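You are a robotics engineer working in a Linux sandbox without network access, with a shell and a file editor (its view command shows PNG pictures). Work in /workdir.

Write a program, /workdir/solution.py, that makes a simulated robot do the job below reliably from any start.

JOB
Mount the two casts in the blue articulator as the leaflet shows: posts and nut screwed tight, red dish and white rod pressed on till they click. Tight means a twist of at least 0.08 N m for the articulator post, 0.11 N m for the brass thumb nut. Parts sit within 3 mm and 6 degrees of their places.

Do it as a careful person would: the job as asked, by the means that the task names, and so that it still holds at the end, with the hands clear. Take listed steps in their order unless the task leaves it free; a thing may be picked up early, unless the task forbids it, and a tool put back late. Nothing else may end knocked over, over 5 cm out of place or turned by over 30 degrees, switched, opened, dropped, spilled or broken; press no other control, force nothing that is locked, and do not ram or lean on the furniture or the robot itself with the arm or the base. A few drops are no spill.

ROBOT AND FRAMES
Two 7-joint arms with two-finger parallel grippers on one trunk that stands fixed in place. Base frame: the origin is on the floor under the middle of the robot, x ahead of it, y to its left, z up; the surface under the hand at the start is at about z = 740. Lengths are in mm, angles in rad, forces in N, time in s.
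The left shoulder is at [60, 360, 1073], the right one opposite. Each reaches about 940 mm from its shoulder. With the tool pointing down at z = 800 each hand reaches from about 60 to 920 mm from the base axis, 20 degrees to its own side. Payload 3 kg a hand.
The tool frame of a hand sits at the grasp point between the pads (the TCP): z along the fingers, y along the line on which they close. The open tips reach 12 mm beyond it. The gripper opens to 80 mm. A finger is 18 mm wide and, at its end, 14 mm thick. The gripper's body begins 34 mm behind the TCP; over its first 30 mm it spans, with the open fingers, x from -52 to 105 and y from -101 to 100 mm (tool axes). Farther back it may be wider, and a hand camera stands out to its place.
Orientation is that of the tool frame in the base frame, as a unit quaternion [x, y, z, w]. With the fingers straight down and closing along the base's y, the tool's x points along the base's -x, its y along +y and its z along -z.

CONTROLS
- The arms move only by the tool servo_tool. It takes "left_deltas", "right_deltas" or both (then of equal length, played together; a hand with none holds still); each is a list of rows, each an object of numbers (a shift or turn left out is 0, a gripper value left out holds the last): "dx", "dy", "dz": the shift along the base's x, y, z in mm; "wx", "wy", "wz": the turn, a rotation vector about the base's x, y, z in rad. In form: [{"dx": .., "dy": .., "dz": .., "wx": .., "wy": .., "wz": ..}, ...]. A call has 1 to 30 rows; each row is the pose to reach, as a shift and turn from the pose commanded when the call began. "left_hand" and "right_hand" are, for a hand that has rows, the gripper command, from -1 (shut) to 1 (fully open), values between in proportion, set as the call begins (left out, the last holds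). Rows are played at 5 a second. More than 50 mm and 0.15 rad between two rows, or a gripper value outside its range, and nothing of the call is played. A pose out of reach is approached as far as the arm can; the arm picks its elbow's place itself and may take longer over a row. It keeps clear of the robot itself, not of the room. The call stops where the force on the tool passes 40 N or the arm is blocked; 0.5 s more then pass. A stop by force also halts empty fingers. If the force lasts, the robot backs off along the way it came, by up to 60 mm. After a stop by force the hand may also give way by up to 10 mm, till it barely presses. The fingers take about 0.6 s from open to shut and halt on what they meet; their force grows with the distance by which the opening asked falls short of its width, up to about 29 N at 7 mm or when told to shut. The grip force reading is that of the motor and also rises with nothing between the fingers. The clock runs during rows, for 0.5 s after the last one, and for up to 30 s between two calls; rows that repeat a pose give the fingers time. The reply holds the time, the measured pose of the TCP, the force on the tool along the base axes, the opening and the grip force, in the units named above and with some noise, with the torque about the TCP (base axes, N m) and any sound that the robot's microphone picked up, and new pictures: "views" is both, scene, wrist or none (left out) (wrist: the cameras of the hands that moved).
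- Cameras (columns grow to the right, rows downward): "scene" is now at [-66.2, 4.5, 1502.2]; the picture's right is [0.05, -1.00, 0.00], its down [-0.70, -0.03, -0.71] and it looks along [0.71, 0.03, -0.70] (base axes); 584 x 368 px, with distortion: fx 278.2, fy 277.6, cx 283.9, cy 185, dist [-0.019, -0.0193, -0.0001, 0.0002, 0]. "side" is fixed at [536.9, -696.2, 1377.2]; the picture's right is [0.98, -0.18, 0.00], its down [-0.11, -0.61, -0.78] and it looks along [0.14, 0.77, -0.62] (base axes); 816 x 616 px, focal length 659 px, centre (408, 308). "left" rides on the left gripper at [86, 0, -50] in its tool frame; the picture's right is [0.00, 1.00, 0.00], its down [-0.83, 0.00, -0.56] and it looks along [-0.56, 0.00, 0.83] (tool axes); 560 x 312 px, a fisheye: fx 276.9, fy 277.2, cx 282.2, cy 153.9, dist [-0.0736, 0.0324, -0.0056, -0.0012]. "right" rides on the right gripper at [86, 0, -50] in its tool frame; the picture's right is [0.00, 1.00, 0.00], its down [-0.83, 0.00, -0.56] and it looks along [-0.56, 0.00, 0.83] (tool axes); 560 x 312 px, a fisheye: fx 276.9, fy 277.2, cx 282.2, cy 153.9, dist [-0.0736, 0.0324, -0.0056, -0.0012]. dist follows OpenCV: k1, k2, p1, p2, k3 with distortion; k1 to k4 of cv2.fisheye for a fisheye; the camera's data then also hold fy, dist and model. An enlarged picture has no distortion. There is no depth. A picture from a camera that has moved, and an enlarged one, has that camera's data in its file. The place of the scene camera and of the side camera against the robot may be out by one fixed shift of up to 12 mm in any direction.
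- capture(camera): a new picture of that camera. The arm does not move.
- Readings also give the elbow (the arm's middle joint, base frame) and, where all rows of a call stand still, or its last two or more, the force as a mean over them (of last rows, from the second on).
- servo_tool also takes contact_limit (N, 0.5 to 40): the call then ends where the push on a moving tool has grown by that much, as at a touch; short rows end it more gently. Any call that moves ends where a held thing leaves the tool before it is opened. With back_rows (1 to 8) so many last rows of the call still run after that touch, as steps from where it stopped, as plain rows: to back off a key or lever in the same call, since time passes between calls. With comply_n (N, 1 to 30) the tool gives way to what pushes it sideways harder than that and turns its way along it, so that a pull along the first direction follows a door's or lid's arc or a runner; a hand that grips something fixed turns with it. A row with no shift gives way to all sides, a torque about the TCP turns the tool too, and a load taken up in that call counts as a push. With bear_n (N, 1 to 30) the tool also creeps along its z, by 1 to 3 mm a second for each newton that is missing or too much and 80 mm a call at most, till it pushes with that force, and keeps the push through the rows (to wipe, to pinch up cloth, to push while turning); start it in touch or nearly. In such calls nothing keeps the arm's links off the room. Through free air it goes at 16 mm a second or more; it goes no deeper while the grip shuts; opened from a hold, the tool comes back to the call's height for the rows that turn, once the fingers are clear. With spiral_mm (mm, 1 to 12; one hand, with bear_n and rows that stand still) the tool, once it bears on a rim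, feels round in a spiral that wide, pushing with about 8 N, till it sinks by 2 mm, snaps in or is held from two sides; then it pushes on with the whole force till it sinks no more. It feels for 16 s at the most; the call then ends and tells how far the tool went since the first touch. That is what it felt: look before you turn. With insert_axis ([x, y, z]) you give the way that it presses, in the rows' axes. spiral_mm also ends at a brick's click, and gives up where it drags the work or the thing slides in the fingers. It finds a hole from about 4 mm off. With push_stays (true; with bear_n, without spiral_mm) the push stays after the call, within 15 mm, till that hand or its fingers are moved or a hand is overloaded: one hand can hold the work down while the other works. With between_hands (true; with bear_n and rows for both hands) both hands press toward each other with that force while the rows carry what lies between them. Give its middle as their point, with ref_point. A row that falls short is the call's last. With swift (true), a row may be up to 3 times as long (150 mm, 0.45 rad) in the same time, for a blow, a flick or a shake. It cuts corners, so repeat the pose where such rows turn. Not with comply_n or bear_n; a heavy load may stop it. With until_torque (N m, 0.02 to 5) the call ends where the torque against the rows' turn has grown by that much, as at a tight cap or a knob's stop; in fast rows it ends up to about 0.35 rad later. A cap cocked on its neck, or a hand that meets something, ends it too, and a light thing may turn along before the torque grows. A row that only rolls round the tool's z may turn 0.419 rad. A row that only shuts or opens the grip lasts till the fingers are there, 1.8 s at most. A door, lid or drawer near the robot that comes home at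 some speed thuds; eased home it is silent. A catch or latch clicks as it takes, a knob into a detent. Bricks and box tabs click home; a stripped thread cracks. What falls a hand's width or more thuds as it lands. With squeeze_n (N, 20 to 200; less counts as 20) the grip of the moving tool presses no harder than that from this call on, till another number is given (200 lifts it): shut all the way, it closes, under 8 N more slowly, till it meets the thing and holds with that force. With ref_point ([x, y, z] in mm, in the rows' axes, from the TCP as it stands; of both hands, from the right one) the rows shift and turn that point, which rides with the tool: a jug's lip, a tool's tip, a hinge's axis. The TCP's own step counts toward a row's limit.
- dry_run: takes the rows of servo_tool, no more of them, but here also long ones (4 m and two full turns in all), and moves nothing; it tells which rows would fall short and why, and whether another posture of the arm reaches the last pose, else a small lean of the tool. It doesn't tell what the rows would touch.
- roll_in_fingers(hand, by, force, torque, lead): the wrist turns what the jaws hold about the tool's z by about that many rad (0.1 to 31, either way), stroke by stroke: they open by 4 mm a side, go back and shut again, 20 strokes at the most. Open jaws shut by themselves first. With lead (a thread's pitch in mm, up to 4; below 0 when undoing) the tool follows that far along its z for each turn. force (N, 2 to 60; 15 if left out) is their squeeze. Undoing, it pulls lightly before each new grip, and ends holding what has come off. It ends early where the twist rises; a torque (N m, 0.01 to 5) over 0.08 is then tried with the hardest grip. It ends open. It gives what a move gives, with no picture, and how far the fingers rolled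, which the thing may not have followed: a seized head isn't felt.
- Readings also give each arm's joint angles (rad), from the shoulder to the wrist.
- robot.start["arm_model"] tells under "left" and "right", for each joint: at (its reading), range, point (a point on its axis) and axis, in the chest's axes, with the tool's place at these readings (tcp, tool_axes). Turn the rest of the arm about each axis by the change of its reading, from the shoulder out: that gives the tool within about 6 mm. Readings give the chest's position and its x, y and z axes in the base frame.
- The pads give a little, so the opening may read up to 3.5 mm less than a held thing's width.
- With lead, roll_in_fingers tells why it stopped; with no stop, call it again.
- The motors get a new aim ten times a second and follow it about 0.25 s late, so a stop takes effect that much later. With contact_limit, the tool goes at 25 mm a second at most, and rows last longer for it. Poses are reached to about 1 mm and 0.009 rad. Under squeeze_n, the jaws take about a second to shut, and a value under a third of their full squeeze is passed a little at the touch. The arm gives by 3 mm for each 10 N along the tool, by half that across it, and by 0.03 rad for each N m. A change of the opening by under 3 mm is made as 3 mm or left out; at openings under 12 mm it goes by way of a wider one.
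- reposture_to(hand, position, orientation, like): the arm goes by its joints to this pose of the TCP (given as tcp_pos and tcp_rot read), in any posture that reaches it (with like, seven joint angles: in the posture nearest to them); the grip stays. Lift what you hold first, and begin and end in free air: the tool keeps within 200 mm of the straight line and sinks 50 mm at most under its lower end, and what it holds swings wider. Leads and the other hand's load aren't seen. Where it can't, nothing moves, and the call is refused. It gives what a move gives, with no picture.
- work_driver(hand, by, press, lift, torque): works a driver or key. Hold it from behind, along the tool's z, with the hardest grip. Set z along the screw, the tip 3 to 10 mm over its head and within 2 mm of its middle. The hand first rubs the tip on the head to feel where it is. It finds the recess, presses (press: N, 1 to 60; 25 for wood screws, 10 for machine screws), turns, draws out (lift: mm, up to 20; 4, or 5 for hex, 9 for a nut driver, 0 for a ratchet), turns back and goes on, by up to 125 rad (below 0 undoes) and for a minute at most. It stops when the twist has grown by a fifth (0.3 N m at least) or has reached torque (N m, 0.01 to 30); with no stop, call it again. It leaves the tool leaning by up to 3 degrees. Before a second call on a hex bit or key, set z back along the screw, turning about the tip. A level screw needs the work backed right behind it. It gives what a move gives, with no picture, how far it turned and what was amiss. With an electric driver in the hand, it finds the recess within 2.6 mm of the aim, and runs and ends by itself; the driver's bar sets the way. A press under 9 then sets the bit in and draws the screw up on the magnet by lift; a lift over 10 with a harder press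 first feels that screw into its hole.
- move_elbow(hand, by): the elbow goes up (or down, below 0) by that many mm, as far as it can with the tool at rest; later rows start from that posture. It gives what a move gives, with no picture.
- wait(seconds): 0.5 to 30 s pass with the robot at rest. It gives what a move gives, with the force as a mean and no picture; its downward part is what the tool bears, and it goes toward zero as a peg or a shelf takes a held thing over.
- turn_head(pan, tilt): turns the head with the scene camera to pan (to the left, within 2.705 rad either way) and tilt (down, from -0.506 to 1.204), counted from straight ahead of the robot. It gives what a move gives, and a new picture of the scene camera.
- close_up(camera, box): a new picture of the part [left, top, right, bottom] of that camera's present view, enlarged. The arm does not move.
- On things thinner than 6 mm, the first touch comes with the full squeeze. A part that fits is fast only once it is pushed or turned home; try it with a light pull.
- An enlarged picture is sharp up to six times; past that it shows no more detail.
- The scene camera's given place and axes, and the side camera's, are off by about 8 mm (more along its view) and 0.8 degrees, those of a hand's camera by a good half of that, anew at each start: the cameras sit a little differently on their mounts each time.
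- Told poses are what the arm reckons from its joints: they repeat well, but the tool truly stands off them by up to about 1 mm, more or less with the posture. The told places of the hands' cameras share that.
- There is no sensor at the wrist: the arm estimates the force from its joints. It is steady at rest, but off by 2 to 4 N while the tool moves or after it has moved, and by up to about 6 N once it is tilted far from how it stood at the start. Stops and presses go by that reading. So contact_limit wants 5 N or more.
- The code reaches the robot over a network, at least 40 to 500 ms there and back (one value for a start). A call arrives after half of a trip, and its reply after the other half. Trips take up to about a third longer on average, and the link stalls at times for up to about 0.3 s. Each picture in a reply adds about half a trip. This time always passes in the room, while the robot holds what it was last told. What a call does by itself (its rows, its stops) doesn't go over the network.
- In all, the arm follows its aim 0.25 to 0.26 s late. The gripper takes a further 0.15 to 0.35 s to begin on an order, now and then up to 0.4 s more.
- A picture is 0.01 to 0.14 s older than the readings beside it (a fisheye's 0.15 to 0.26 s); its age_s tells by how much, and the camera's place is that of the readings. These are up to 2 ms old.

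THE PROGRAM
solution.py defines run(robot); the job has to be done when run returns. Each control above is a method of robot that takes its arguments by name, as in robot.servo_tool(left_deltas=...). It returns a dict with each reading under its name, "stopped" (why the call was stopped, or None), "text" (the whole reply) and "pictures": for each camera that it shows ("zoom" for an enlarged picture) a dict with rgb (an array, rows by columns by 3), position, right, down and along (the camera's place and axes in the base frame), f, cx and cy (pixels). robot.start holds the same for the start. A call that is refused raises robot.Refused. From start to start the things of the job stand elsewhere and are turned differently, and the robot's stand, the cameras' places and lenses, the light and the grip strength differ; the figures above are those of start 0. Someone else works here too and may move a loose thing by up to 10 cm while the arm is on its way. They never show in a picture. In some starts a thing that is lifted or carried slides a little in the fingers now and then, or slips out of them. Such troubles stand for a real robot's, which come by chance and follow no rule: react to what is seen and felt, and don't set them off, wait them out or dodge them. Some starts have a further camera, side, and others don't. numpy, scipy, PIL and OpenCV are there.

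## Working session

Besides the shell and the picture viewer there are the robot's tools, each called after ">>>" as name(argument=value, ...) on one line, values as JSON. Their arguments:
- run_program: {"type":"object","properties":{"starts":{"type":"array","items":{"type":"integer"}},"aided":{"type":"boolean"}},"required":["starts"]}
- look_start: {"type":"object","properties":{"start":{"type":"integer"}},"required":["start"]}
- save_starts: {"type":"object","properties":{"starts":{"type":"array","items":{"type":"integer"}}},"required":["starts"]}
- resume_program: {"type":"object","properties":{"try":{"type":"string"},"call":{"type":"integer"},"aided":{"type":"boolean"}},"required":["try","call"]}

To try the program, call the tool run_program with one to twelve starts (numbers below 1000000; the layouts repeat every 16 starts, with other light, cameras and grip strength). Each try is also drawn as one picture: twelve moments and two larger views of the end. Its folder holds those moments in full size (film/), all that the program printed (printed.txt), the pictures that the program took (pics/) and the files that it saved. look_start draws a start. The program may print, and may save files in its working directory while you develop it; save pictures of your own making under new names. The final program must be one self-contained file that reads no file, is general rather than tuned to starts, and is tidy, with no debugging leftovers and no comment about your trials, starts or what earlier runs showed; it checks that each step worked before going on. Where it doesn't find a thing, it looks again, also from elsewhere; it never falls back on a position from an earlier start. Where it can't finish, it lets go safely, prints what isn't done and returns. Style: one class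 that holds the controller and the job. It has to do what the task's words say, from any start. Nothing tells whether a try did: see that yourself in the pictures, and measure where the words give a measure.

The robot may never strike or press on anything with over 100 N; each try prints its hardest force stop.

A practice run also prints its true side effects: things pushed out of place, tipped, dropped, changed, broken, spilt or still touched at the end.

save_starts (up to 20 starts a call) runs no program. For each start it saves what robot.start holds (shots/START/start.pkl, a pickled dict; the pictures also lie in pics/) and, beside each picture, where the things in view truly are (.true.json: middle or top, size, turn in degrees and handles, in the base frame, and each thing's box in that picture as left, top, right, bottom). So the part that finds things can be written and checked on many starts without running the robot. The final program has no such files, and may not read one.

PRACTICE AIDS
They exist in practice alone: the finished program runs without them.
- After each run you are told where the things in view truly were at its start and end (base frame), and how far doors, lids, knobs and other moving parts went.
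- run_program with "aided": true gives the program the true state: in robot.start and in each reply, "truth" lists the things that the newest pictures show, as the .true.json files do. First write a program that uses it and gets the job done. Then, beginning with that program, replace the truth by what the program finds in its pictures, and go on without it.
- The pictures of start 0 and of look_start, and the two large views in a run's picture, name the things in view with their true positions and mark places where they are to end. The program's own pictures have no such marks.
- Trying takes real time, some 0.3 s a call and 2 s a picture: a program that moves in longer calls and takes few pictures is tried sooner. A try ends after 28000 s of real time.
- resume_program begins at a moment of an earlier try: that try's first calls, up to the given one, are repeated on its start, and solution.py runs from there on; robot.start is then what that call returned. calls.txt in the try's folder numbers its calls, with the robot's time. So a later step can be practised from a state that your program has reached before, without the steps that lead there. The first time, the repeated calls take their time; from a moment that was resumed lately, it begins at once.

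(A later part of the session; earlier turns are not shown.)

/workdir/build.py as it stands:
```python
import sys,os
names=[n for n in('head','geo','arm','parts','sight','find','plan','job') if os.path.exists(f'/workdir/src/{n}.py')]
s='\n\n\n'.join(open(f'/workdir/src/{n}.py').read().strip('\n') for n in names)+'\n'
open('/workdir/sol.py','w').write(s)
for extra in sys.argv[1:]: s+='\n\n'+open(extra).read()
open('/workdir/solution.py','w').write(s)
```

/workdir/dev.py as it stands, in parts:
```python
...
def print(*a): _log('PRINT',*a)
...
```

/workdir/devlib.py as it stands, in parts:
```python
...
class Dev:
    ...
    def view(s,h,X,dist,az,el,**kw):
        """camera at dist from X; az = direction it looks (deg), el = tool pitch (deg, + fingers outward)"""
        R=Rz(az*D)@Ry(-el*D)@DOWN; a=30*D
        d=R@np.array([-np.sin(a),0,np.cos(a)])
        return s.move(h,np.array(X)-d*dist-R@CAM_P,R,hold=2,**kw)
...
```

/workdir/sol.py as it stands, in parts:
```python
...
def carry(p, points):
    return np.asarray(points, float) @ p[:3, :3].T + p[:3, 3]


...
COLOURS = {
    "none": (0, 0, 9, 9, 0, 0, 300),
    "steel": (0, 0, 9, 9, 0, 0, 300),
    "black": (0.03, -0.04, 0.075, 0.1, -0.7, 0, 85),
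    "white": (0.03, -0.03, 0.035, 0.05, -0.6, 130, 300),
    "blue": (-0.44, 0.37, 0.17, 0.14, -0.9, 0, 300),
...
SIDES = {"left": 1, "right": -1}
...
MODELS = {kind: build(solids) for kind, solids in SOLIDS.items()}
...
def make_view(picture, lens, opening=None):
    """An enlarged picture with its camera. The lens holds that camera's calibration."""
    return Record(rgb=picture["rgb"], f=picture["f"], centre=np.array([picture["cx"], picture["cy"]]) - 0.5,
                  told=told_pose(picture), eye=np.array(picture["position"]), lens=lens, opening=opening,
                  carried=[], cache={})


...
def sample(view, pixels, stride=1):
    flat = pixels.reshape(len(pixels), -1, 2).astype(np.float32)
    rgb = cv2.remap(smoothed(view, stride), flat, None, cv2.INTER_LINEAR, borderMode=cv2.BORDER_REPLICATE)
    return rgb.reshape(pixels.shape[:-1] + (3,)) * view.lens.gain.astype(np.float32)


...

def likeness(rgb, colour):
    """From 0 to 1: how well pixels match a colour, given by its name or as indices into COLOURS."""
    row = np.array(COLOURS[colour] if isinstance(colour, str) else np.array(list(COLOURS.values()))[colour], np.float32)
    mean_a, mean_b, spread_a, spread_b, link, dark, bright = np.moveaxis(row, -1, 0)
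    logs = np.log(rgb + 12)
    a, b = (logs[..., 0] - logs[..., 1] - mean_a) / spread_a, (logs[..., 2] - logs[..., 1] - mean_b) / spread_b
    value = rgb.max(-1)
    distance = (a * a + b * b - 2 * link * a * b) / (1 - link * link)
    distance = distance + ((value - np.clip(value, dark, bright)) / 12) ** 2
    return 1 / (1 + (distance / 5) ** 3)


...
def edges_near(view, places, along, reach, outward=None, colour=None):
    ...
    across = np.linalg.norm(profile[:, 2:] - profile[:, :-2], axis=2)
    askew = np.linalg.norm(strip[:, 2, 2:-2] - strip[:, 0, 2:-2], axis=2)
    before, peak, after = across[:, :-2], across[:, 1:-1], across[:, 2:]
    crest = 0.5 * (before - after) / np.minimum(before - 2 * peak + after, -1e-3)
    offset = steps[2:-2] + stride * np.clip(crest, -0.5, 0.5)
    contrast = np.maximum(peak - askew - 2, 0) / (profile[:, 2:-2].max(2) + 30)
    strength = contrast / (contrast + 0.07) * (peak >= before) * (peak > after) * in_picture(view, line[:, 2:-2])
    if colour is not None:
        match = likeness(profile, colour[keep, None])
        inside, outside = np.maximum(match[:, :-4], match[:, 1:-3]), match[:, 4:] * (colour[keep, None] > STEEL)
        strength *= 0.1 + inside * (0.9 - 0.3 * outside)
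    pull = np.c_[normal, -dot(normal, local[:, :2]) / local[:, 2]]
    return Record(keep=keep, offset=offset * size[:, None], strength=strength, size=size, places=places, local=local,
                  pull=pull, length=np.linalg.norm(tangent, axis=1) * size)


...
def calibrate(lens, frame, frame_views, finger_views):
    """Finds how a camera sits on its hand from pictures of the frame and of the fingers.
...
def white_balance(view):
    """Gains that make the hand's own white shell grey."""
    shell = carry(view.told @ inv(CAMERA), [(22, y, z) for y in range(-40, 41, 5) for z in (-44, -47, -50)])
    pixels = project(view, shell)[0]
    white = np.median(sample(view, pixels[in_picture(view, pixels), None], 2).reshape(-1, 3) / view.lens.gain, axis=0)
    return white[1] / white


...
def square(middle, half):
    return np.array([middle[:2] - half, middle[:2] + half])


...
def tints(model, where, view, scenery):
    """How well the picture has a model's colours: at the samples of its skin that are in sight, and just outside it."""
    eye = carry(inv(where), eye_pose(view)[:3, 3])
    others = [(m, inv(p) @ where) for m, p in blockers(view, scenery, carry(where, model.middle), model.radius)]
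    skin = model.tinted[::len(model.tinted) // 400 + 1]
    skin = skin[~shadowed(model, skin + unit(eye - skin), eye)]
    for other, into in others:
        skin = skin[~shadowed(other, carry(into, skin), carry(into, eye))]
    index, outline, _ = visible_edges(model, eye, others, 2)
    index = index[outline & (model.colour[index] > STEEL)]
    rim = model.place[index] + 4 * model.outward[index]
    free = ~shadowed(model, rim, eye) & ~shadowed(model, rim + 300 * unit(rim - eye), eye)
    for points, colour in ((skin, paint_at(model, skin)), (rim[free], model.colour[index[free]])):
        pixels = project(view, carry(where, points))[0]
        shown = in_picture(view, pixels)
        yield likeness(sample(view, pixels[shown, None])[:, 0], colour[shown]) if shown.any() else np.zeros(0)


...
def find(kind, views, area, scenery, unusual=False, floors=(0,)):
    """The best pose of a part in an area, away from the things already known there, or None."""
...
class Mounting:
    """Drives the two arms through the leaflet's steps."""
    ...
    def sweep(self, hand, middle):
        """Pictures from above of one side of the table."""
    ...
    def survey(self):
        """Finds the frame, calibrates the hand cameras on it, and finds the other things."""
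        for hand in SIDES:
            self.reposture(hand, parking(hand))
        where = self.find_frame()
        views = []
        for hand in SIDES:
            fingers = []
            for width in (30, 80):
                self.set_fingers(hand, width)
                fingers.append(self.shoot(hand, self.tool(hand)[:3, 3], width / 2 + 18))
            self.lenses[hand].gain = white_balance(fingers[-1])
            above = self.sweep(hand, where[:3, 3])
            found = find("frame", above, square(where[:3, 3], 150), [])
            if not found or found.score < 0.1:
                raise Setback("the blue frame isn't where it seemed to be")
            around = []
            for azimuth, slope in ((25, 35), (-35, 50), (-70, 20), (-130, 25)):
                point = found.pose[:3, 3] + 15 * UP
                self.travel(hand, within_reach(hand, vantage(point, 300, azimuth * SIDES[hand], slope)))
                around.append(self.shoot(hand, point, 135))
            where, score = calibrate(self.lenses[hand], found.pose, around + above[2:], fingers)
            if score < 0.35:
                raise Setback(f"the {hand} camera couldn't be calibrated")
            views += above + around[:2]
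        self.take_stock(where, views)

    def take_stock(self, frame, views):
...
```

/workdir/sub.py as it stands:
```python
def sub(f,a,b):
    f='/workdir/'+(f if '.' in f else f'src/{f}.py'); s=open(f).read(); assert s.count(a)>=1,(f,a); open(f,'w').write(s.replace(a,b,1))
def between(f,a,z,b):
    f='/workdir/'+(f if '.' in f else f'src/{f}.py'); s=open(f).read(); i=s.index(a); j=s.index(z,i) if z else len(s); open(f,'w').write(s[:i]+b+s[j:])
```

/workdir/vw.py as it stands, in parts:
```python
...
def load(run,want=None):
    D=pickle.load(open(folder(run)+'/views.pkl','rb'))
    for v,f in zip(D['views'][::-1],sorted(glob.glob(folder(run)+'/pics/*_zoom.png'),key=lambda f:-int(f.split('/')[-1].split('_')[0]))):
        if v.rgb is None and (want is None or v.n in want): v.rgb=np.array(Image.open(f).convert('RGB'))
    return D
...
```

```bash
cd /workdir && cp sol.py sol_old.py && cat > e29.py <<'EOF'
from sub import *
sub('sight','''def likeness(rgb, colour):
    """From 0 to 1: how well pixels match a colour, given by its name or as indices into COLOURS."""''','''def likeness(view, rgb, colour):
    """From 0 to 1: how well pixels of a view match a colour, given by its name or as indices into COLOURS.
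    A channel that is burnt out may truly be somewhat brighter."""''')
sub('sight','''    logs = np.log(rgb + 12)
    a, b = (logs[..., 0] - logs[..., 1] - mean_a) / spread_a, (logs[..., 2] - logs[..., 1] - mean_b) / spread_b
''','''    logs = np.log(rgb + 12) - np.stack([mean_a, 0 * mean_a, mean_b], -1)
    burnt = rgb > 248 * view.lens.gain
    if burnt.any():
        logs = np.where(burnt, np.minimum(logs + 0.25, logs.max(-1, keepdims=True)), logs)
    a, b = (logs[..., 0] - logs[..., 1]) / spread_a, (logs[..., 2] - logs[..., 1]) / spread_b
''')
sub('sight','likeness(profile,','likeness(view, profile,')
sub('find','likeness(rgb, colour)','likeness(view, rgb, colour)')
sub('find','''        yield likeness(sample(view, pixels[shown, None])[:, 0], colour[shown]) if shown.any() else np.zeros(0)''','''        yield likeness(view, sample(view, pixels[shown, None])[:, 0], colour[shown]) if shown.any() else np.zeros(0)''')
EOF
python e29.py && python build.py && cat > t76.py <<'EOF'
# python t76.py old|new BOOST runs.. : survey scores from plain-run pictures
import sys,importlib,glob,json,time,numpy as np
from PIL import Image
S=importlib.import_module('sol_old' if sys.argv[1]=='old' else 'sol'); boost=float(sys.argv[2])
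globals().update({k:v for k,v in vars(S).items() if not k.startswith('__')})
log=[]; f0=S.find_any_way
def fa(kind,*a,**k):
    r=f0(kind,*a,**k); log.append('%s %.2f(%d,%d)'%(kind.split()[0][:4],r.score,*carry(r.pose,MODELS[kind].middle)[:2].round())); return r
S.find_any_way=fa
for run in sys.argv[3:]:
    d='/workdir/runs/%03d_start%d'%tuple(map(int,run.split(':'))); t=time.time(); log.clear()
    calls=[int(l.split()[0]) for l in open(d+'/calls.txt') if 'close_up' in l]
    files=sorted(glob.glob(d+'/pics/*_zoom.png'),key=lambda f:int(f.split('/')[-1].split('_')[0]))
    F=dict(zip(calls,files)); m=Mounting.__new__(Mounting); m.load=None; m.mounted={}; m.fast=set(); m.clutter=np.zeros((0,3))
    m.lenses={h:Record(mount=np.eye(4),gain=np.ones(3)) for h in SIDES}
    def V(n,h,w=80):
        p=json.load(open(F[n][:-3]+'json')); p['rgb']=np.clip(np.array(Image.open(F[n]).convert('RGB'))*boost,0,255).astype(np.uint8); return make_view(p,m.lenses[h],w)
    views=[]
    for i,h in enumerate(SIDES):
        c=calls[1+10*i:11+10*i]; fg=[V(c[0],h,30),V(c[1],h)]; m.lenses[h].gain=white_balance(fg[-1])
        above=[V(n,h) for n in c[2:6]]; around=[V(n,h) for n in c[6:]]
        fo=find('frame',above,square(np.array([760,30]),220),[])
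        where,sc=calibrate(m.lenses[h],fo.pose,around+above[2:],fg); views+=above+around[:2]
    m.take_stock(where,views)
    print(run,sys.argv[1],boost,'burnt %.2f'%np.mean([(v.rgb>248).any(-1).mean() for v in views]),' '.join(log),'clutter',len(m.clutter),'%.0fs'%(time.time()-t),flush=True)
EOF
R="37:106 37:100 37:101 37:103 37:104 37:107 23:57"
(python t76.py old 1 $R > o1.txt 2>&1 &  python t76.py new 1 $R > o2.txt 2>&1; wait); paste -d'\n' o1.txt o2.txt | cut -c1-330
```

```text
37:106 old 1.0 burnt 0.06 bow 0.63(694,-213) oran 0.30(750,307) bite 0.66(650,403) dish 0.40(750,223) lowe 0.11(627,-398) uppe 0.39(737,399) blac 0.56(653,223) nut 0.34(625,-30) post 0.40(762,-55) post 0.33(700,-55) guid 0.42(728,-104) rod 0.73(632,-94) cast 0.74(701,315) clutter 3592 36s
37:106 new 1.0 burnt 0.06 bow 0.63(694,-213) oran 0.37(750,307) bite 0.66(650,403) dish 0.40(750,223) lowe 0.27(653,310) uppe 0.52(737,399) blac 0.56(653,223) nut 0.34(625,-30) post 0.40(762,-55) post 0.33(700,-55) guid 0.42(728,-104) rod 0.76(632,-94) cast 0.74(701,315) clutter 3592 45s
37:100 old 1.0 burnt 0.00 bow 0.51(716,-378) oran 0.50(750,157) bite 0.64(642,262) dish 0.37(813,271) lowe 0.36(652,160) uppe 0.54(747,243) blac 0.49(652,73) nut 0.32(613,-229) post 0.42(765,-205) post 0.35(702,-205) guid 0.33(730,-254) rod 0.67(665,-246) cast 0.71(700,165) clutter 3828 19s
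37:100 new 1.0 burnt 0.00 bow 0.51(716,-378) oran 0.50(750,157) bite 0.64(642,262) dish 0.37(813,271) lowe 0.36(652,160) uppe 0.54(747,243) blac 0.49(652,73) nut 0.32(613,-230) post 0.42(765,-205) post 0.34(702,-205) guid 0.33(730,-254) rod 0.67(665,-246) cast 0.71(700,165) clutter 3828 21s
37:101 old 1.0 burnt 0.00 bow 0.55(701,-309) oran 0.49(751,207) bite 0.63(651,303) dish 0.47(752,123) lowe 0.36(654,210) uppe 0.46(793,267) blac 0.46(653,123) nut 0.31(596,-184) post 0.43(762,-155) post 0.31(700,-154) guid 0.35(728,-203) rod 0.70(682,-206) cast 0.66(702,215) clutter 3093 28s
37:101 new 1.0 burnt 0.00 bow 0.55(701,-309) oran 0.49(751,207) bite 0.63(651,303) dish 0.47(752,123) lowe 0.36(654,210) uppe 0.46(793,267) blac 0.46(653,123) nut 0.31(596,-184) post 0.43(762,-155) post 0.31(700,-154) guid 0.35(728,-203) rod 0.70(682,-206) cast 0.66(702,215) clutter 3094 30s
37:103 old 1.0 burnt 0.02 bow 0.60(751,-310) oran 0.49(800,208) bite 0.66(700,304) dish 0.47(801,124) lowe 0.38(703,211) uppe 0.50(803,304) blac 0.49(670,123) nut 0.34(667,-150) post 0.50(813,-155) post 0.43(750,-155) guid 0.42(779,-203) rod 0.73(734,-208) cast 0.78(751,216) clutter 3399 19s
37:103 new 1.0 burnt 0.02 bow 0.60(751,-310) oran 0.49(800,208) bite 0.66(700,304) dish 0.47(801,124) lowe 0.38(703,211) uppe 0.53(803,305) blac 0.49(670,123) nut 0.34(667,-150) post 0.50(813,-155) post 0.43(750,-155) guid 0.42(779,-203) rod 0.74(734,-208) cast 0.78(751,216) clutter 3399 22s
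37:104 old 1.0 burnt 0.00 bow 0.61(701,-212) oran 0.43(750,305) bite 0.61(650,401) dish 0.44(752,222) lowe 0.33(653,309) uppe 0.30(816,405) blac 0.56(653,222) nut 0.38(597,-40) post 0.45(762,-56) post 0.43(700,-56) guid 0.34(728,-104) rod 0.65(682,-100) cast 0.68(701,313) clutter 3508 32s
37:104 new 1.0 burnt 0.00 bow 0.61(701,-212) oran 0.43(750,305) bite 0.61(650,401) dish 0.45(752,222) lowe 0.33(653,309) uppe 0.30(816,405) blac 0.56(653,222) nut 0.38(597,-40) post 0.47(762,-56) post 0.43(700,-56) guid 0.34(728,-104) rod 0.65(682,-100) cast 0.68(701,313) clutter 3508 33s
37:107 old 1.0 burnt 0.01 bow 0.61(700,-159) oran 0.45(775,351) bite 0.65(663,454) dish 0.45(772,267) lowe 0.31(678,358) uppe 0.43(782,446) blac 0.59(674,271) nut 0.33(649,5) post 0.46(761,-4) post 0.33(700,-4) guid 0.40(727,-52) rod 0.60(645,-69) cast 0.72(726,361) clutter 3375 19s
37:107 new 1.0 burnt 0.01 bow 0.61(700,-159) oran 0.43(775,351) bite 0.65(663,454) dish 0.45(772,267) lowe 0.30(678,358) uppe 0.50(782,446) blac 0.59(674,271) nut 0.33(649,5) post 0.46(761,-4) post 0.34(700,-4) guid 0.40(727,-52) rod 0.60(645,-69) cast 0.72(726,361) clutter 3375 22s
23:57 old 1.0 burnt 0.03 bow 0.69(701,-260) oran 0.50(750,257) bite 0.67(650,352) dish 0.49(750,173) lowe 0.37(653,260) uppe 0.50(761,338) blac 0.53(609,171) nut 0.40(619,-81) post 0.40(762,-105) post 0.32(700,-105) guid 0.42(728,-153) rod 0.71(642,-150) cast 0.69(700,265) clutter 2656 19s
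23:57 new 1.0 burnt 0.03 bow 0.69(701,-260) oran 0.50(750,257) bite 0.66(650,352) dish 0.49(750,173) lowe 0.35(653,260) uppe 0.50(761,338) blac 0.53(609,171) nut 0.40(619,-81) post 0.41(762,-105) post 0.32(700,-105) guid 0.42(728,-153) rod 0.81(642,-150) cast 0.69(700,265) clutter 2656 20s
```

```bash
cd /workdir && (python t76.py new 1.1 37:106 > o1.txt 2>&1; python t76.py new 1.3 37:103 37:107 >> o1.txt 2>&1 ) & cd /workdir; (python t76.py new 0.7 37:100 37:101 37:104 > o2.txt 2>&1); wait; cat o1.txt o2.txt | cut -c1-330; python - <<'EOF'
import glob,numpy as np
from PIL import Image
out=[]
for d in sorted(glob.glob('/workdir/runs/0[23]*_start*')):
    fs=sorted(glob.glob(d+'/pics/*_zoom.png'),key=lambda f:int(f.split('/')[-1].split('_')[0]))
    if len(fs)>100 and int(fs[0].split('/')[-1].split('_')[0])<20:
        a=np.array(Image.open(fs[5]).convert('RGB')); out.append((int(np.median(a[...,0])),d.split('start')[1]))
out.sort(); print(len(out),out[:6],out[len(out)//2],out[-6:])
EOF
```

```text
37:106 new 1.1 burnt 0.17 bow 0.63(694,-213) oran 0.35(750,307) bite 0.66(650,403) dish 0.38(750,223) lowe 0.30(653,310) uppe 0.48(737,399) blac 0.56(653,223) nut 0.34(625,-30) post 0.39(762,-55) post 0.33(700,-55) guid 0.42(728,-104) rod 0.76(632,-94) cast 0.74(701,315) clutter 3597 31s
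37:103 new 1.3 burnt 0.20 bow 0.61(751,-310) oran 0.37(800,208) bite 0.65(700,304) dish 0.44(801,124) lowe 0.35(703,211) uppe 0.42(803,305) blac 0.46(670,123) nut 0.33(667,-150) post 0.48(813,-155) post 0.41(750,-155) guid 0.41(779,-203) rod 0.73(734,-208) cast 0.71(751,216) clutter 3409 24s
37:107 new 1.3 burnt 0.32 bow 0.63(700,-159) oran 0.33(775,351) bite 0.64(663,454) dish 0.40(772,267) lowe 0.24(678,358) uppe 0.40(782,446) blac 0.57(674,271) nut 0.32(649,5) post 0.42(761,-5) post 0.30(700,-4) guid 0.39(727,-52) rod 0.54(645,-69) cast 0.66(726,361) clutter 3336 34s
37:100 new 0.7 burnt 0.00 bow 0.49(716,-378) oran 0.47(750,157) bite 0.63(642,262) dish 0.35(813,271) lowe 0.34(652,160) uppe 0.55(747,243) blac 0.31(652,73) nut 0.31(613,-229) post 0.43(765,-205) post 0.35(702,-205) guid 0.31(730,-254) rod 0.62(665,-246) cast 0.70(700,165) clutter 3824 19s
37:101 new 0.7 burnt 0.00 bow 0.51(701,-309) oran 0.45(751,207) bite 0.62(651,303) dish 0.45(752,123) lowe 0.34(654,210) uppe 0.44(793,267) blac 0.17(752,-535) nut 0.27(596,-184) post 0.41(762,-155) post 0.30(700,-154) guid 0.30(728,-203) rod 0.62(682,-206) cast 0.65(702,215) clutter 3127 32s
37:104 new 0.7 burnt 0.00 bow 0.60(701,-212) oran 0.40(750,305) bite 0.59(650,401) dish 0.43(752,222) lowe 0.31(653,309) uppe 0.28(816,405) blac 0.31(653,222) nut 0.34(597,-40) post 0.43(762,-56) post 0.40(700,-56) guid 0.31(727,-105) rod 0.56(682,-100) cast 0.66(701,313) clutter 3518 33s
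77 [(123, '94'), (133, '32'), (134, '83'), (135, '73'), (141, '96'), (142, '58')] (167, '50') [(194, '76'), (194, '88'), (195, '76'), (200, '105'), (204, '106'), (215, '54')]
```

```bash
cd /workdir && cp sol.py sol_old.py && cat > e30.py <<'EOF'
from sub import *
sub('job','''            self.lenses[hand].gain = white_balance(fingers[-1])
            above = self.sweep(hand, where[:3, 3])
''','''            above = self.sweep(hand, where[:3, 3])
            self.lenses[hand].gain = white_balance(fingers[-1]) * exposure(above)
''')
s=open('/workdir/src/sight.py').read().rstrip('\n')+'''


def exposure(views):
    """The gain that brings views of the table to the brightness for which the colours are given."""
    return float(np.clip(150 / np.median([view.rgb[..., 1] for view in views]), 0.8, 1.5))
'''
open('/workdir/src/sight.py','w').write(s)
EOF
python e30.py && python - <<'EOF'
import glob,numpy as np
from PIL import Image
out=[]
for d in sorted(glob.glob('/workdir/runs/0[23]*_start*')):
    fs=sorted(glob.glob(d+'/pics/*_zoom.png'),key=lambda f:int(f.split('/')[-1].split('_')[0]))
    if len(fs)>100 and int(fs[0].split('/')[-1].split('_')[0])<20:
        for h,k in (('L',3),('R',13)):
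            ims=[np.array(Image.open(f).convert('RGB'))[...,1] for f in fs[k:k+4]]
            out.append((int(np.median(np.concatenate([i.ravel() for i in ims]))),h+d.split('/')[-1],len({i.shape for i in ims})))
out.sort(); print(len(out),out[:6],out[len(out)//2],out[-6:],max(o[2] for o in out))
for h in 'LR': print(h,np.percentile([o[0] for o in out if o[1][0]==h],(5,50,95)))
EOF
```

```text
154 [(104, 'R030_start91', 1), (108, 'L031_start94', 1), (108, 'L031_start96', 1), (114, 'R026_start73', 1), (116, 'L026_start73', 1), (119, 'L030_start89', 1)] (142, 'R020_start28', 1) [(166, 'L021_start26', 1), (167, 'R024_start57', 1), (168, 'R023_start57', 1), (170, 'L037_start106', 1), (171, 'L022_start54', 1), (171, 'L024_start64', 1)] 1
L [119.8 142.  162.8]
R [123.8 144.  162. ]
```

```bash
cd /workdir && python - <<'EOF'
from sub import *
sub('sight','float(np.clip(150 / np.median([view.rgb[..., 1] for view in views]), 0.8, 1.5))','np.clip(142 / np.mean([np.median(view.rgb[..., 1]) for view in views]), 0.8, 1.5)')
sub('t76.py',"        fo=find(","        if sys.argv[1]=='new': m.lenses[h].gain=m.lenses[h].gain*exposure(above); log.append('x%.2f'%exposure(above))\n        fo=find(")
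EOF
python build.py
R="30:91 31:94 31:96 26:73 37:106 22:54 24:64 23:57"
(python t76.py old 1 $R > o1.txt 2>&1 &  python t76.py new 1 $R > o2.txt 2>&1; wait); paste -d'\n' o1.txt o2.txt | sed 's/burnt [0-9.]* //' | python -c "
import sys,re
L=sys.stdin.read().splitlines()
for a,b in zip(L[::2],L[1::2]):
    A=re.findall(r'(\w+) ([\d.]+)\((-?\d+),(-?\d+)\)',a); B=re.findall(r'(\w+) ([\d.]+)\((-?\d+),(-?\d+)\)',b)
    print(a.split()[0],*re.findall(r'x[\d.]+',b),*['%s %s>%s%s'%(p[0],p[1][1:],q[1][1:],' MOVED'*(abs(int(p[2])-int(q[2]))+abs(int(p[3])-int(q[3]))>3)) for p,q in zip(A,B)],a.split()[-2],b.split()[-2])
"
```

```text
30:91 x1.06 x1.35 bow .49>.49 oran .38>.38 bite .59>.60 dish .36>.36 lowe .34>.34 uppe .47>.48 blac .48>.53 nut .23>.23 post .35>.31 MOVED post .32>.29 MOVED guid .32>.34 rod .39>.40 cast .70>.70 3372 3364
31:94 x1.32 x1.03 bow .61>.61 oran .46>.47 bite .59>.60 dish .37>.36 lowe .34>.35 uppe .49>.50 blac .41>.50 nut .33>.33 post .43>.42 post .36>.36 guid .39>.39 rod .69>.69 cast .68>.69 3330 3335
31:96 x1.31 x1.09 bow .68>.69 oran .46>.47 bite .66>.67 dish .41>.42 lowe .34>.35 uppe .52>.52 blac .46>.55 nut .39>.40 post .48>.47 post .45>.44 guid .41>.42 rod .74>.76 cast .68>.69 3790 3790
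26:73 x1.23 x1.25 bow .66>.67 oran .48>.49 bite .67>.68 dish .47>.47 lowe .35>.36 uppe .54>.54 blac .50>.57 nut .36>.37 post .43>.41 post .35>.33 guid .42>.42 rod .80>.82 cast .74>.75 3131 3128
37:106 x0.84 x0.95 bow .63>.63 oran .37>.35 bite .66>.65 dish .40>.39 lowe .27>.27 uppe .52>.51 blac .56>.54 nut .34>.34 post .40>.41 post .33>.34 guid .42>.43 rod .76>.76 cast .74>.74 3592 3600
22:54 x0.83 x0.93 bow .61>.60 oran .35>.34 bite .61>.61 dish .31>.31 lowe .33>.32 uppe .46>.46 blac .56>.55 nut .32>.31 post .33>.33 MOVED post .33>.33 MOVED guid .32>.32 rod .65>.65 cast .68>.68 2731 2731
24:64 x0.83 x0.93 bow .65>.65 oran .41>.40 bite .65>.64 dish .45>.45 lowe .34>.34 uppe .48>.48 blac .56>.55 nut .39>.39 post .47>.48 post .45>.46 guid .43>.43 rod .72>.73 cast .65>.65 3782 3790
23:57 x0.96 x0.85 bow .69>.68 oran .50>.49 bite .66>.66 dish .49>.49 lowe .35>.34 uppe .50>.50 blac .53>.53 nut .40>.40 post .41>.41 post .32>.34 guid .42>.42 rod .81>.80 cast .69>.69 2656 2656
```

```bash
cd /workdir && python build.py && rm -rf src_v8 && cp -r src src_v8 && cp solution.py solution_v8.py && md5sum solution.py && awk 'length>120' solution.py | wc -l && python build.py dev.py
```

```text
ab30f9efe0b237ba781944c4fb558c0d  solution.py
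0
```

>>> run_program(starts=[108,109,110,111,112,113,114,115])

```text
start 108: the program ran to its end; ended at 1408 s after 477 calls; force stops 0; side effects: none; picture: runs/041_start108/film.png
truly, at the start (base frame, mm): blue articulator frame middle [740.0, 22.0, 755.0], turned -86.0 degrees; black mounting plate middle [652.0, 173.0, 754.0], turned -90.0 degrees; yellow lower cast middle [652.0, 260.0, 769.0], turned -90.0 degrees; purple bite record middle [650.0, 367.0, 753.0], turned -7.0 degrees; green upper cast middle [752.0, 353.0, 769.0], turned -90.0 degrees; orange mounting plate middle [750.0, 257.0, 765.0], turned -90.0 degrees; blue articulator bow middle [701.0, -260.0, 765.0], turned -90.0 degrees; guide pin middle [728.0, -153.0, 819.0], turned -90.0 degrees; articulator post middle [700.0, -105.0, 800.0], turned -90.0 degrees; articulator post middle [762.0, -105.0, 800.0], turned -90.0 degrees; red guide dish middle [816.0, 370.0, 746.0], turned -15.0 degrees; brass thumb nut middle [598.0, -81.0, 752.0], turned -72.0 degrees; white rest rod middle [645.0, -170.0, 770.0], turned -90.0 degrees; address label middle [659.0, -430.0, 815.0], turned -90.0 degrees; wooden parts board middle [700.0, -205.0, 765.0], turned -90.0 degrees; label feeder middle [691.0, -430.0, 777.0], turned -90.0 degrees
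truly, at the end (base frame, mm): blue articulator frame middle [693.0, 20.0, 755.0], turned -86.0 degrees; black mounting plate middle [699.0, 20.0, 764.0], turned -86.0 degrees; yellow lower cast middle [696.0, 21.0, 787.0], turned -87.0 degrees; purple bite record middle [687.0, 20.0, 810.0], turned -87.0 degrees; green upper cast middle [696.0, 20.0, 833.0], turned -88.0 degrees; orange mounting plate middle [699.0, 20.0, 867.0], turned -88.0 degrees; blue articulator bow middle [694.0, 19.0, 868.0], turned -86.0 degrees; guide pin middle [625.0, 15.0, 839.0], turned -5.0 degrees; articulator post middle [759.0, 79.0, 810.0], turned -87.0 degrees; articulator post middle [766.0, -31.0, 811.0], turned 6.0 degrees; red guide dish middle [625.0, 15.0, 764.0], turned -14.0 degrees; brass thumb nut middle [698.0, 20.0, 880.0], turned -87.0 degrees; white rest rod middle [747.0, 23.0, 895.0], turned -85.0 degrees; address label middle [659.0, -430.0, 815.0], turned -90.0 degrees; folded teal t-shirt middle [694.0, 532.0, 792.0], turned -90.0 degrees; folded teal t-shirt middle [695.0, 533.0, 771.0], turned -89.0 degrees
  1408 PRINT The casts are mounted.

start 109: the program ran to its end; ended at 1308 s after 435 calls; force stops 0; side effects: none; picture: runs/041_start109/film.png
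truly, at the start (base frame, mm): blue articulator frame middle [710.0, 21.0, 755.0], turned -89.0 degrees; black mounting plate middle [652.0, 173.0, 754.0], turned -90.0 degrees; yellow lower cast middle [652.0, 260.0, 769.0], turned -90.0 degrees; purple bite record middle [608.0, 350.0, 753.0], turned 148.0 degrees; green upper cast middle [778.0, 342.0, 769.0], turned -96.0 degrees; orange mounting plate middle [750.0, 257.0, 765.0], turned -90.0 degrees; blue articulator bow middle [660.0, -266.0, 765.0], turned -176.0 degrees; guide pin middle [728.0, -154.0, 819.0], turned -90.0 degrees; articulator post middle [700.0, -105.0, 800.0], turned -90.0 degrees; articulator post middle [762.0, -105.0, 800.0], turned -90.0 degrees; red guide dish middle [750.0, 173.0, 754.0], turned -90.0 degrees; brass thumb nut middle [640.0, -105.0, 755.0], turned -90.0 degrees; white rest rod middle [633.0, -149.0, 755.0], turned 68.0 degrees; grey cast board middle [700.0, 265.0, 744.0], turned -90.0 degrees; address label middle [659.0, -430.0, 815.0], turned -90.0 degrees; label feeder middle [691.0, -430.0, 777.0], turned -90.0 degrees
truly, at the end (base frame, mm): blue articulator frame middle [681.0, 21.0, 755.0], turned -90.0 degrees; black mounting plate middle [687.0, 21.0, 764.0], turned -90.0 degrees; yellow lower cast middle [684.0, 21.0, 787.0], turned -92.0 degrees; purple bite record middle [676.0, 22.0, 810.0], turned -92.0 degrees; green upper cast middle [683.0, 22.0, 833.0], turned -92.0 degrees; orange mounting plate middle [685.0, 22.0, 867.0], turned -91.0 degrees; blue articulator bow middle [680.0, 21.0, 868.0], turned -89.0 degrees; guide pin middle [612.0, 21.0, 839.0], turned -89.0 degrees; articulator post middle [751.0, 76.0, 810.0], turned -90.0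 degrees; articulator post middle [751.0, -34.0, 811.0], turned -115.0 degrees; red guide dish middle [613.0, 21.0, 764.0], turned -90.0 degrees; brass thumb nut middle [685.0, 22.0, 880.0], turned -48.0 degrees; white rest rod middle [734.0, 22.0, 895.0], turned 86.0 degrees; address label middle [659.0, -430.0, 815.0], turned -90.0 degrees; folded teal t-shirt middle [694.0, 532.0, 792.0], turned -90.0 degrees; folded teal t-shirt middle [695.0, 533.0, 771.0], turned -89.0 degrees
  1308 PRINT The casts are mounted.

start 110: the program ran to its end; ended at 1182 s after 398 calls; force stops 0; side effects: none; picture: runs/041_start110/film.png
truly, at the start (base frame, mm): blue articulator frame middle [742.0, 27.0, 755.0], turned -91.0 degrees; black mounting plate middle [652.0, 173.0, 754.0], turned -90.0 degrees; yellow lower cast middle [652.0, 260.0, 769.0], turned -90.0 degrees; purple bite record middle [649.0, 353.0, 753.0], turned -90.0 degrees; green upper cast middle [719.0, 356.0, 769.0], turned 79.0 degrees; orange mounting plate middle [750.0, 257.0, 765.0], turned -90.0 degrees; blue articulator bow middle [700.0, -260.0, 765.0], turned -90.0 degrees; guide pin middle [728.0, -153.0, 819.0], turned -90.0 degrees; articulator post middle [700.0, -105.0, 800.0], turned -90.0 degrees; articulator post middle [762.0, -105.0, 800.0], turned -90.0 degrees; red guide dish middle [801.0, 338.0, 753.0], turned -72.0 degrees; brass thumb nut middle [613.0, -84.0, 755.0], turned -90.0 degrees; white rest rod middle [669.0, -147.0, 755.0], turned -4.0 degrees; address label middle [659.0, -430.0, 815.0], turned -90.0 degrees; wooden parts board middle [700.0, -205.0, 765.0], turned -90.0 degrees; label feeder middle [691.0, -430.0, 777.0], turned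 -90.0 degrees
truly, at the end (base frame, mm): blue articulator frame middle [633.0, 30.0, 755.0], turned -91.0 degrees; black mounting plate middle [639.0, 30.0, 764.0], turned -91.0 degrees; yellow lower cast middle [636.0, 30.0, 787.0], turned -92.0 degrees; purple bite record middle [628.0, 30.0, 810.0], turned -93.0 degrees; green upper cast middle [636.0, 30.0, 833.0], turned -93.0 degrees; orange mounting plate middle [639.0, 29.0, 867.0], turned -94.0 degrees; blue articulator bow middle [634.0, 29.0, 868.0], turned -92.0 degrees; guide pin middle [565.0, 31.0, 839.0], turned -97.0 degrees; articulator post middle [704.0, 83.0, 810.0], turned -64.0 degrees; articulator post middle [702.0, -27.0, 811.0], turned -89.0 degrees; red guide dish middle [565.0, 31.0, 764.0], turned -73.0 degrees; brass thumb nut middle [639.0, 29.0, 880.0], turned 171.0 degrees; white rest rod middle [687.0, 27.0, 895.0], turned 103.0 degrees; address label middle [659.0, -430.0, 815.0], turned -90.0 degrees; folded teal t-shirt middle [694.0, 532.0, 792.0], turned -90.0 degrees; folded teal t-shirt middle [695.0, 533.0, 771.0], turned -89.0 degrees
  1182 PRINT The casts are mounted.

start 111: the program ran to its end; ended at 1345 s after 450 calls; force stops 0; side effects: none; picture: runs/041_start111/film.png
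truly, at the start (base frame, mm): blue articulator frame middle [750.0, 80.0, 755.0], turned -90.0 degrees; black mounting plate middle [639.0, 217.0, 754.0], turned -88.0 degrees; yellow lower cast middle [637.0, 304.0, 769.0], turned -88.0 degrees; purple bite record middle [608.0, 387.0, 753.0], turned 149.0 degrees; green upper cast middle [736.0, 387.0, 769.0], turned -158.0 degrees; orange mounting plate middle [734.0, 303.0, 765.0], turned -88.0 degrees; blue articulator bow middle [700.0, -210.0, 765.0], turned -90.0 degrees; guide pin middle [728.0, -103.0, 819.0], turned -90.0 degrees; articulator post middle [700.0, -55.0, 800.0], turned -90.0 degrees; articulator post middle [762.0, -55.0, 800.0], turned -90.0 degrees; red guide dish middle [737.0, 219.0, 754.0], turned -88.0 degrees; brass thumb nut middle [656.0, -39.0, 755.0], turned -138.0 degrees; white rest rod middle [672.0, -104.0, 755.0], turned 113.0 degrees; grey cast board middle [684.0, 310.0, 744.0], turned -88.0 degrees; address label middle [659.0, -380.0, 815.0], turned -90.0 degrees; wooden parts board middle [700.0, -155.0, 765.0], turned -90.0 degrees
truly, at the end (base frame, mm): blue articulator frame middle [650.0, 79.0, 755.0], turned -89.0 degrees; black mounting plate middle [656.0, 80.0, 764.0], turned -89.0 degrees; yellow lower cast middle [654.0, 79.0, 787.0], turned -89.0 degrees; purple bite record middle [645.0, 79.0, 810.0], turned -89.0 degrees; green upper cast middle [653.0, 80.0, 833.0], turned -91.0 degrees; orange mounting plate middle [656.0, 80.0, 867.0], turned -91.0 degrees; blue articulator bow middle [651.0, 80.0, 868.0], turned -89.0 degrees; guide pin middle [582.0, 78.0, 839.0], turned -61.0 degrees; articulator post middle [719.0, 136.0, 811.0], turned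 -85.0 degrees; articulator post middle [721.0, 26.0, 811.0], turned -86.0 degrees; red guide dish middle [582.0, 78.0, 764.0], turned -88.0 degrees; brass thumb nut middle [656.0, 80.0, 880.0], turned -166.0 degrees; white rest rod middle [704.0, 81.0, 895.0], turned 82.0 degrees; folded teal t-shirt middle [694.0, 582.0, 792.0], turned -90.0 degrees; address label middle [659.0, -380.0, 815.0], turned -90.0 degrees; folded teal t-shirt middle [695.0, 583.0, 771.0], turned -89.0 degrees
  1345 PRINT The casts are mounted.

start 112: the program ran to its end; ended at 1173 s after 415 calls; force stops 0; side effects: none; picture: runs/041_start112/film.png
truly, at the start (base frame, mm): blue articulator frame middle [750.0, 30.0, 755.0], turned -90.0 degrees; black mounting plate middle [671.0, 166.0, 754.0], turned -87.0 degrees; yellow lower cast middle [668.0, 253.0, 769.0], turned -87.0 degrees; purple bite record middle [638.0, 355.0, 753.0], turned 88.0 degrees; green upper cast middle [763.0, 350.0, 769.0], turned -87.0 degrees; orange mounting plate middle [765.0, 254.0, 765.0], turned -87.0 degrees; blue articulator bow middle [691.0, -272.0, 765.0], turned 81.0 degrees; guide pin middle [749.0, -152.0, 819.0], turned -89.0 degrees; articulator post middle [721.0, -103.0, 800.0], turned -89.0 degrees; articulator post middle [783.0, -102.0, 800.0], turned -89.0 degrees; red guide dish middle [769.0, 170.0, 754.0], turned -87.0 degrees; brass thumb nut middle [661.0, -104.0, 755.0], turned -89.0 degrees; white rest rod middle [666.0, -141.0, 755.0], turned -60.0 degrees; address label middle [659.0, -430.0, 815.0], turned -90.0 degrees; grey cast board middle [715.0, 260.0, 744.0], turned -87.0 degrees; wooden parts board middle [722.0, -203.0, 765.0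], turned -89.0 degrees
truly, at the end (base frame, mm): blue articulator frame middle [652.0, 31.0, 755.0], turned -90.0 degrees; black mounting plate middle [658.0, 32.0, 764.0], turned -90.0 degrees; yellow lower cast middle [655.0, 32.0, 787.0], turned -90.0 degrees; purple bite record middle [648.0, 33.0, 810.0], turned -92.0 degrees; green upper cast middle [656.0, 32.0, 833.0], turned -92.0 degrees; orange mounting plate middle [659.0, 32.0, 867.0], turned -92.0 degrees; blue articulator bow middle [653.0, 32.0, 868.0], turned -90.0 degrees; guide pin middle [585.0, 32.0, 839.0], turned -99.0 degrees; articulator post middle [721.0, 87.0, 811.0], turned -25.0 degrees; articulator post middle [722.0, -23.0, 811.0], turned -84.0 degrees; red guide dish middle [584.0, 31.0, 764.0], turned -88.0 degrees; brass thumb nut middle [659.0, 32.0, 880.0], turned -120.0 degrees; white rest rod middle [706.0, 32.0, 895.0], turned 80.0 degrees; address label middle [659.0, -430.0, 815.0], turned -90.0 degrees; folded teal t-shirt middle [694.0, 532.0, 792.0], turned -90.0 degrees; folded teal t-shirt middle [695.0, 533.0, 771.0], turned -89.0 degrees
  1173 PRINT The casts are mounted.

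start 113: the program ran to its end; ended at 1185 s after 385 calls; force stops 0; side effects: none; picture: runs/041_start113/film.png
truly, at the start (base frame, mm): blue articulator frame middle [800.0, 130.0, 755.0], turned -90.0 degrees; black mounting plate middle [702.0, 273.0, 754.0], turned -90.0 degrees; yellow lower cast middle [702.0, 360.0, 769.0], turned -90.0 degrees; purple bite record middle [682.0, 448.0, 753.0], turned 154.0 degrees; green upper cast middle [802.0, 453.0, 769.0], turned -90.0 degrees; orange mounting plate middle [800.0, 357.0, 765.0], turned -90.0 degrees; blue articulator bow middle [750.0, -160.0, 765.0], turned -90.0 degrees; guide pin middle [778.0, -53.0, 819.0], turned -90.0 degrees; articulator post middle [750.0, -5.0, 800.0], turned -90.0 degrees; articulator post middle [812.0, -5.0, 800.0], turned -90.0 degrees; red guide dish middle [800.0, 273.0, 754.0], turned -90.0 degrees; brass thumb nut middle [705.0, 21.0, 755.0], turned 47.0 degrees; white rest rod middle [679.0, -48.0, 755.0], turned -126.0 degrees; address label middle [709.0, -330.0, 815.0], turned -90.0 degrees; wooden parts board middle [750.0, -105.0, 765.0], turned -90.0 degrees; grey cast board middle [750.0, 365.0, 744.0], turned -90.0 degrees
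truly, at the end (base frame, mm): blue articulator frame middle [681.0, 130.0, 755.0], turned -90.0 degrees; black mounting plate middle [687.0, 131.0, 764.0], turned -90.0 degrees; yellow lower cast middle [684.0, 131.0, 787.0], turned -91.0 degrees; purple bite record middle [676.0, 131.0, 810.0], turned -91.0 degrees; green upper cast middle [684.0, 131.0, 833.0], turned -91.0 degrees; orange mounting plate middle [687.0, 131.0, 867.0], turned -91.0 degrees; blue articulator bow middle [681.0, 131.0, 868.0], turned -89.0 degrees; guide pin middle [613.0, 129.0, 839.0], turned -15.0 degrees; articulator post middle [750.0, 186.0, 811.0], turned -87.0 degrees; articulator post middle [751.0, 76.0, 810.0], turned -89.0 degrees; red guide dish middle [613.0, 130.0, 764.0], turned -90.0 degrees; brass thumb nut middle [687.0, 131.0, 880.0], turned -38.0 degrees; white rest rod middle [735.0, 132.0, 895.0], turned -128.0 degrees; folded teal t-shirt middle [744.0, 632.0, 792.0], turned -90.0 degrees; address label middle [709.0, -330.0, 815.0], turned -90.0 degrees; folded teal t-shirt middle [745.0, 633.0, 771.0], turned -89.0 degrees
  1185 PRINT The casts are mounted.

start 114: the program ran to its end; ended at 1232 s after 426 calls; force stops 0; side effects: none; picture: runs/041_start114/film.png
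truly, at the start (base frame, mm): blue articulator frame middle [750.0, -20.0, 755.0], turned -90.0 degrees; black mounting plate middle [652.0, 123.0, 754.0], turned -90.0 degrees; yellow lower cast middle [609.0, 201.0, 769.0], turned -103.0 degrees; purple bite record middle [622.0, 304.0, 753.0], turned 125.0 degrees; green upper cast middle [809.0, 282.0, 767.0], turned -158.0 degrees; orange mounting plate middle [750.0, 207.0, 765.0], turned -90.0 degrees; blue articulator bow middle [700.0, -310.0, 765.0], turned -90.0 degrees; guide pin middle [728.0, -203.0, 819.0], turned -90.0 degrees; articulator post middle [700.0, -155.0, 800.0], turned -90.0 degrees; articulator post middle [762.0, -155.0, 800.0], turned -90.0 degrees; red guide dish middle [750.0, 123.0, 754.0], turned -90.0 degrees; brass thumb nut middle [647.0, -119.0, 752.0], turned 21.0 degrees; white rest rod middle [645.0, -220.0, 770.0], turned -90.0 degrees; grey cast board middle [700.0, 215.0, 744.0], turned -90.0 degrees; folded teal t-shirt middle [694.0, 482.0, 792.0], turned -90.0 degrees; wooden parts board middle [700.0, -255.0, 765.0], turned -90.0 degrees
truly, at the end (base frame, mm): blue articulator frame middle [672.0, -20.0, 755.0], turned -89.0 degrees; black mounting plate middle [678.0, -20.0, 764.0], turned -89.0 degrees; yellow lower cast middle [676.0, -20.0, 787.0], turned -89.0 degrees; purple bite record middle [667.0, -20.0, 810.0], turned -90.0 degrees; green upper cast middle [676.0, -20.0, 833.0], turned -91.0 degrees; orange mounting plate middle [678.0, -20.0, 867.0], turned -90.0 degrees; blue articulator bow middle [672.0, -20.0, 868.0], turned -88.0 degrees; guide pin middle [604.0, -23.0, 839.0], turned -89.0 degrees; articulator post middle [740.0, 36.0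, 810.0], turned -59.0 degrees; articulator post middle [743.0, -74.0, 810.0], turned -117.0 degrees; red guide dish middle [604.0, -22.0, 764.0], turned -90.0 degrees; brass thumb nut middle [678.0, -20.0, 880.0], turned 2.0 degrees; white rest rod middle [725.0, -19.0, 895.0], turned -91.0 degrees; address label middle [659.0, -480.0, 815.0], turned -90.0 degrees; folded teal t-shirt middle [694.0, 482.0, 792.0], turned -90.0 degrees; label feeder middle [691.0, -480.0, 777.0], turned -90.0 degrees
  1232 PRINT The casts are mounted.

start 115: the program ran to its end; ended at 1404 s after 429 calls; force stops 0; side effects: none; picture: runs/041_start115/film.png
truly, at the start (base frame, mm): blue articulator frame middle [791.0, 69.0, 755.0], turned -94.0 degrees; black mounting plate middle [701.0, 216.0, 754.0], turned -89.0 degrees; yellow lower cast middle [700.0, 303.0, 769.0], turned -89.0 degrees; purple bite record middle [695.0, 396.0, 753.0], turned -89.0 degrees; green upper cast middle [798.0, 398.0, 769.0], turned -89.0 degrees; orange mounting plate middle [798.0, 302.0, 765.0], turned -89.0 degrees; blue articulator bow middle [750.0, -210.0, 765.0], turned -90.0 degrees; guide pin middle [778.0, -103.0, 819.0], turned -90.0 degrees; articulator post middle [750.0, -55.0, 800.0], turned -90.0 degrees; articulator post middle [812.0, -55.0, 800.0], turned -90.0 degrees; red guide dish middle [799.0, 218.0, 754.0], turned -89.0 degrees; brass thumb nut middle [690.0, -55.0, 755.0], turned -90.0 degrees; white rest rod middle [705.0, -106.0, 755.0], turned 12.0 degrees; address label middle [709.0, -380.0, 815.0], turned -90.0 degrees; label feeder middle [741.0, -380.0, 777.0], turned -90.0 degrees; wooden parts board middle [750.0, -155.0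, 765.0], turned -90.0 degrees
truly, at the end (base frame, mm): blue articulator frame middle [682.0, 77.0, 755.0], turned -94.0 degrees; black mounting plate middle [688.0, 77.0, 764.0], turned -94.0 degrees; yellow lower cast middle [685.0, 77.0, 787.0], turned -95.0 degrees; purple bite record middle [677.0, 78.0, 810.0], turned -95.0 degrees; green upper cast middle [685.0, 77.0, 833.0], turned -96.0 degrees; orange mounting plate middle [687.0, 77.0, 867.0], turned -95.0 degrees; blue articulator bow middle [682.0, 77.0, 868.0], turned -93.0 degrees; guide pin middle [614.0, 81.0, 839.0], turned -94.0 degrees; articulator post middle [755.0, 127.0, 811.0], turned -89.0 degrees; articulator post middle [748.0, 17.0, 811.0], turned -86.0 degrees; red guide dish middle [614.0, 81.0, 764.0], turned -96.0 degrees; brass thumb nut middle [687.0, 77.0, 880.0], turned -121.0 degrees; white rest rod middle [735.0, 74.0, 895.0], turned 42.0 degrees; address label middle [709.0, -380.0, 815.0], turned -90.0 degrees; folded teal t-shirt middle [744.0, 582.0, 792.0], turned -90.0 degrees; folded teal t-shirt middle [745.0, 583.0, 771.0], turned -89.0 degrees
  1404 PRINT The casts are mounted.
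```

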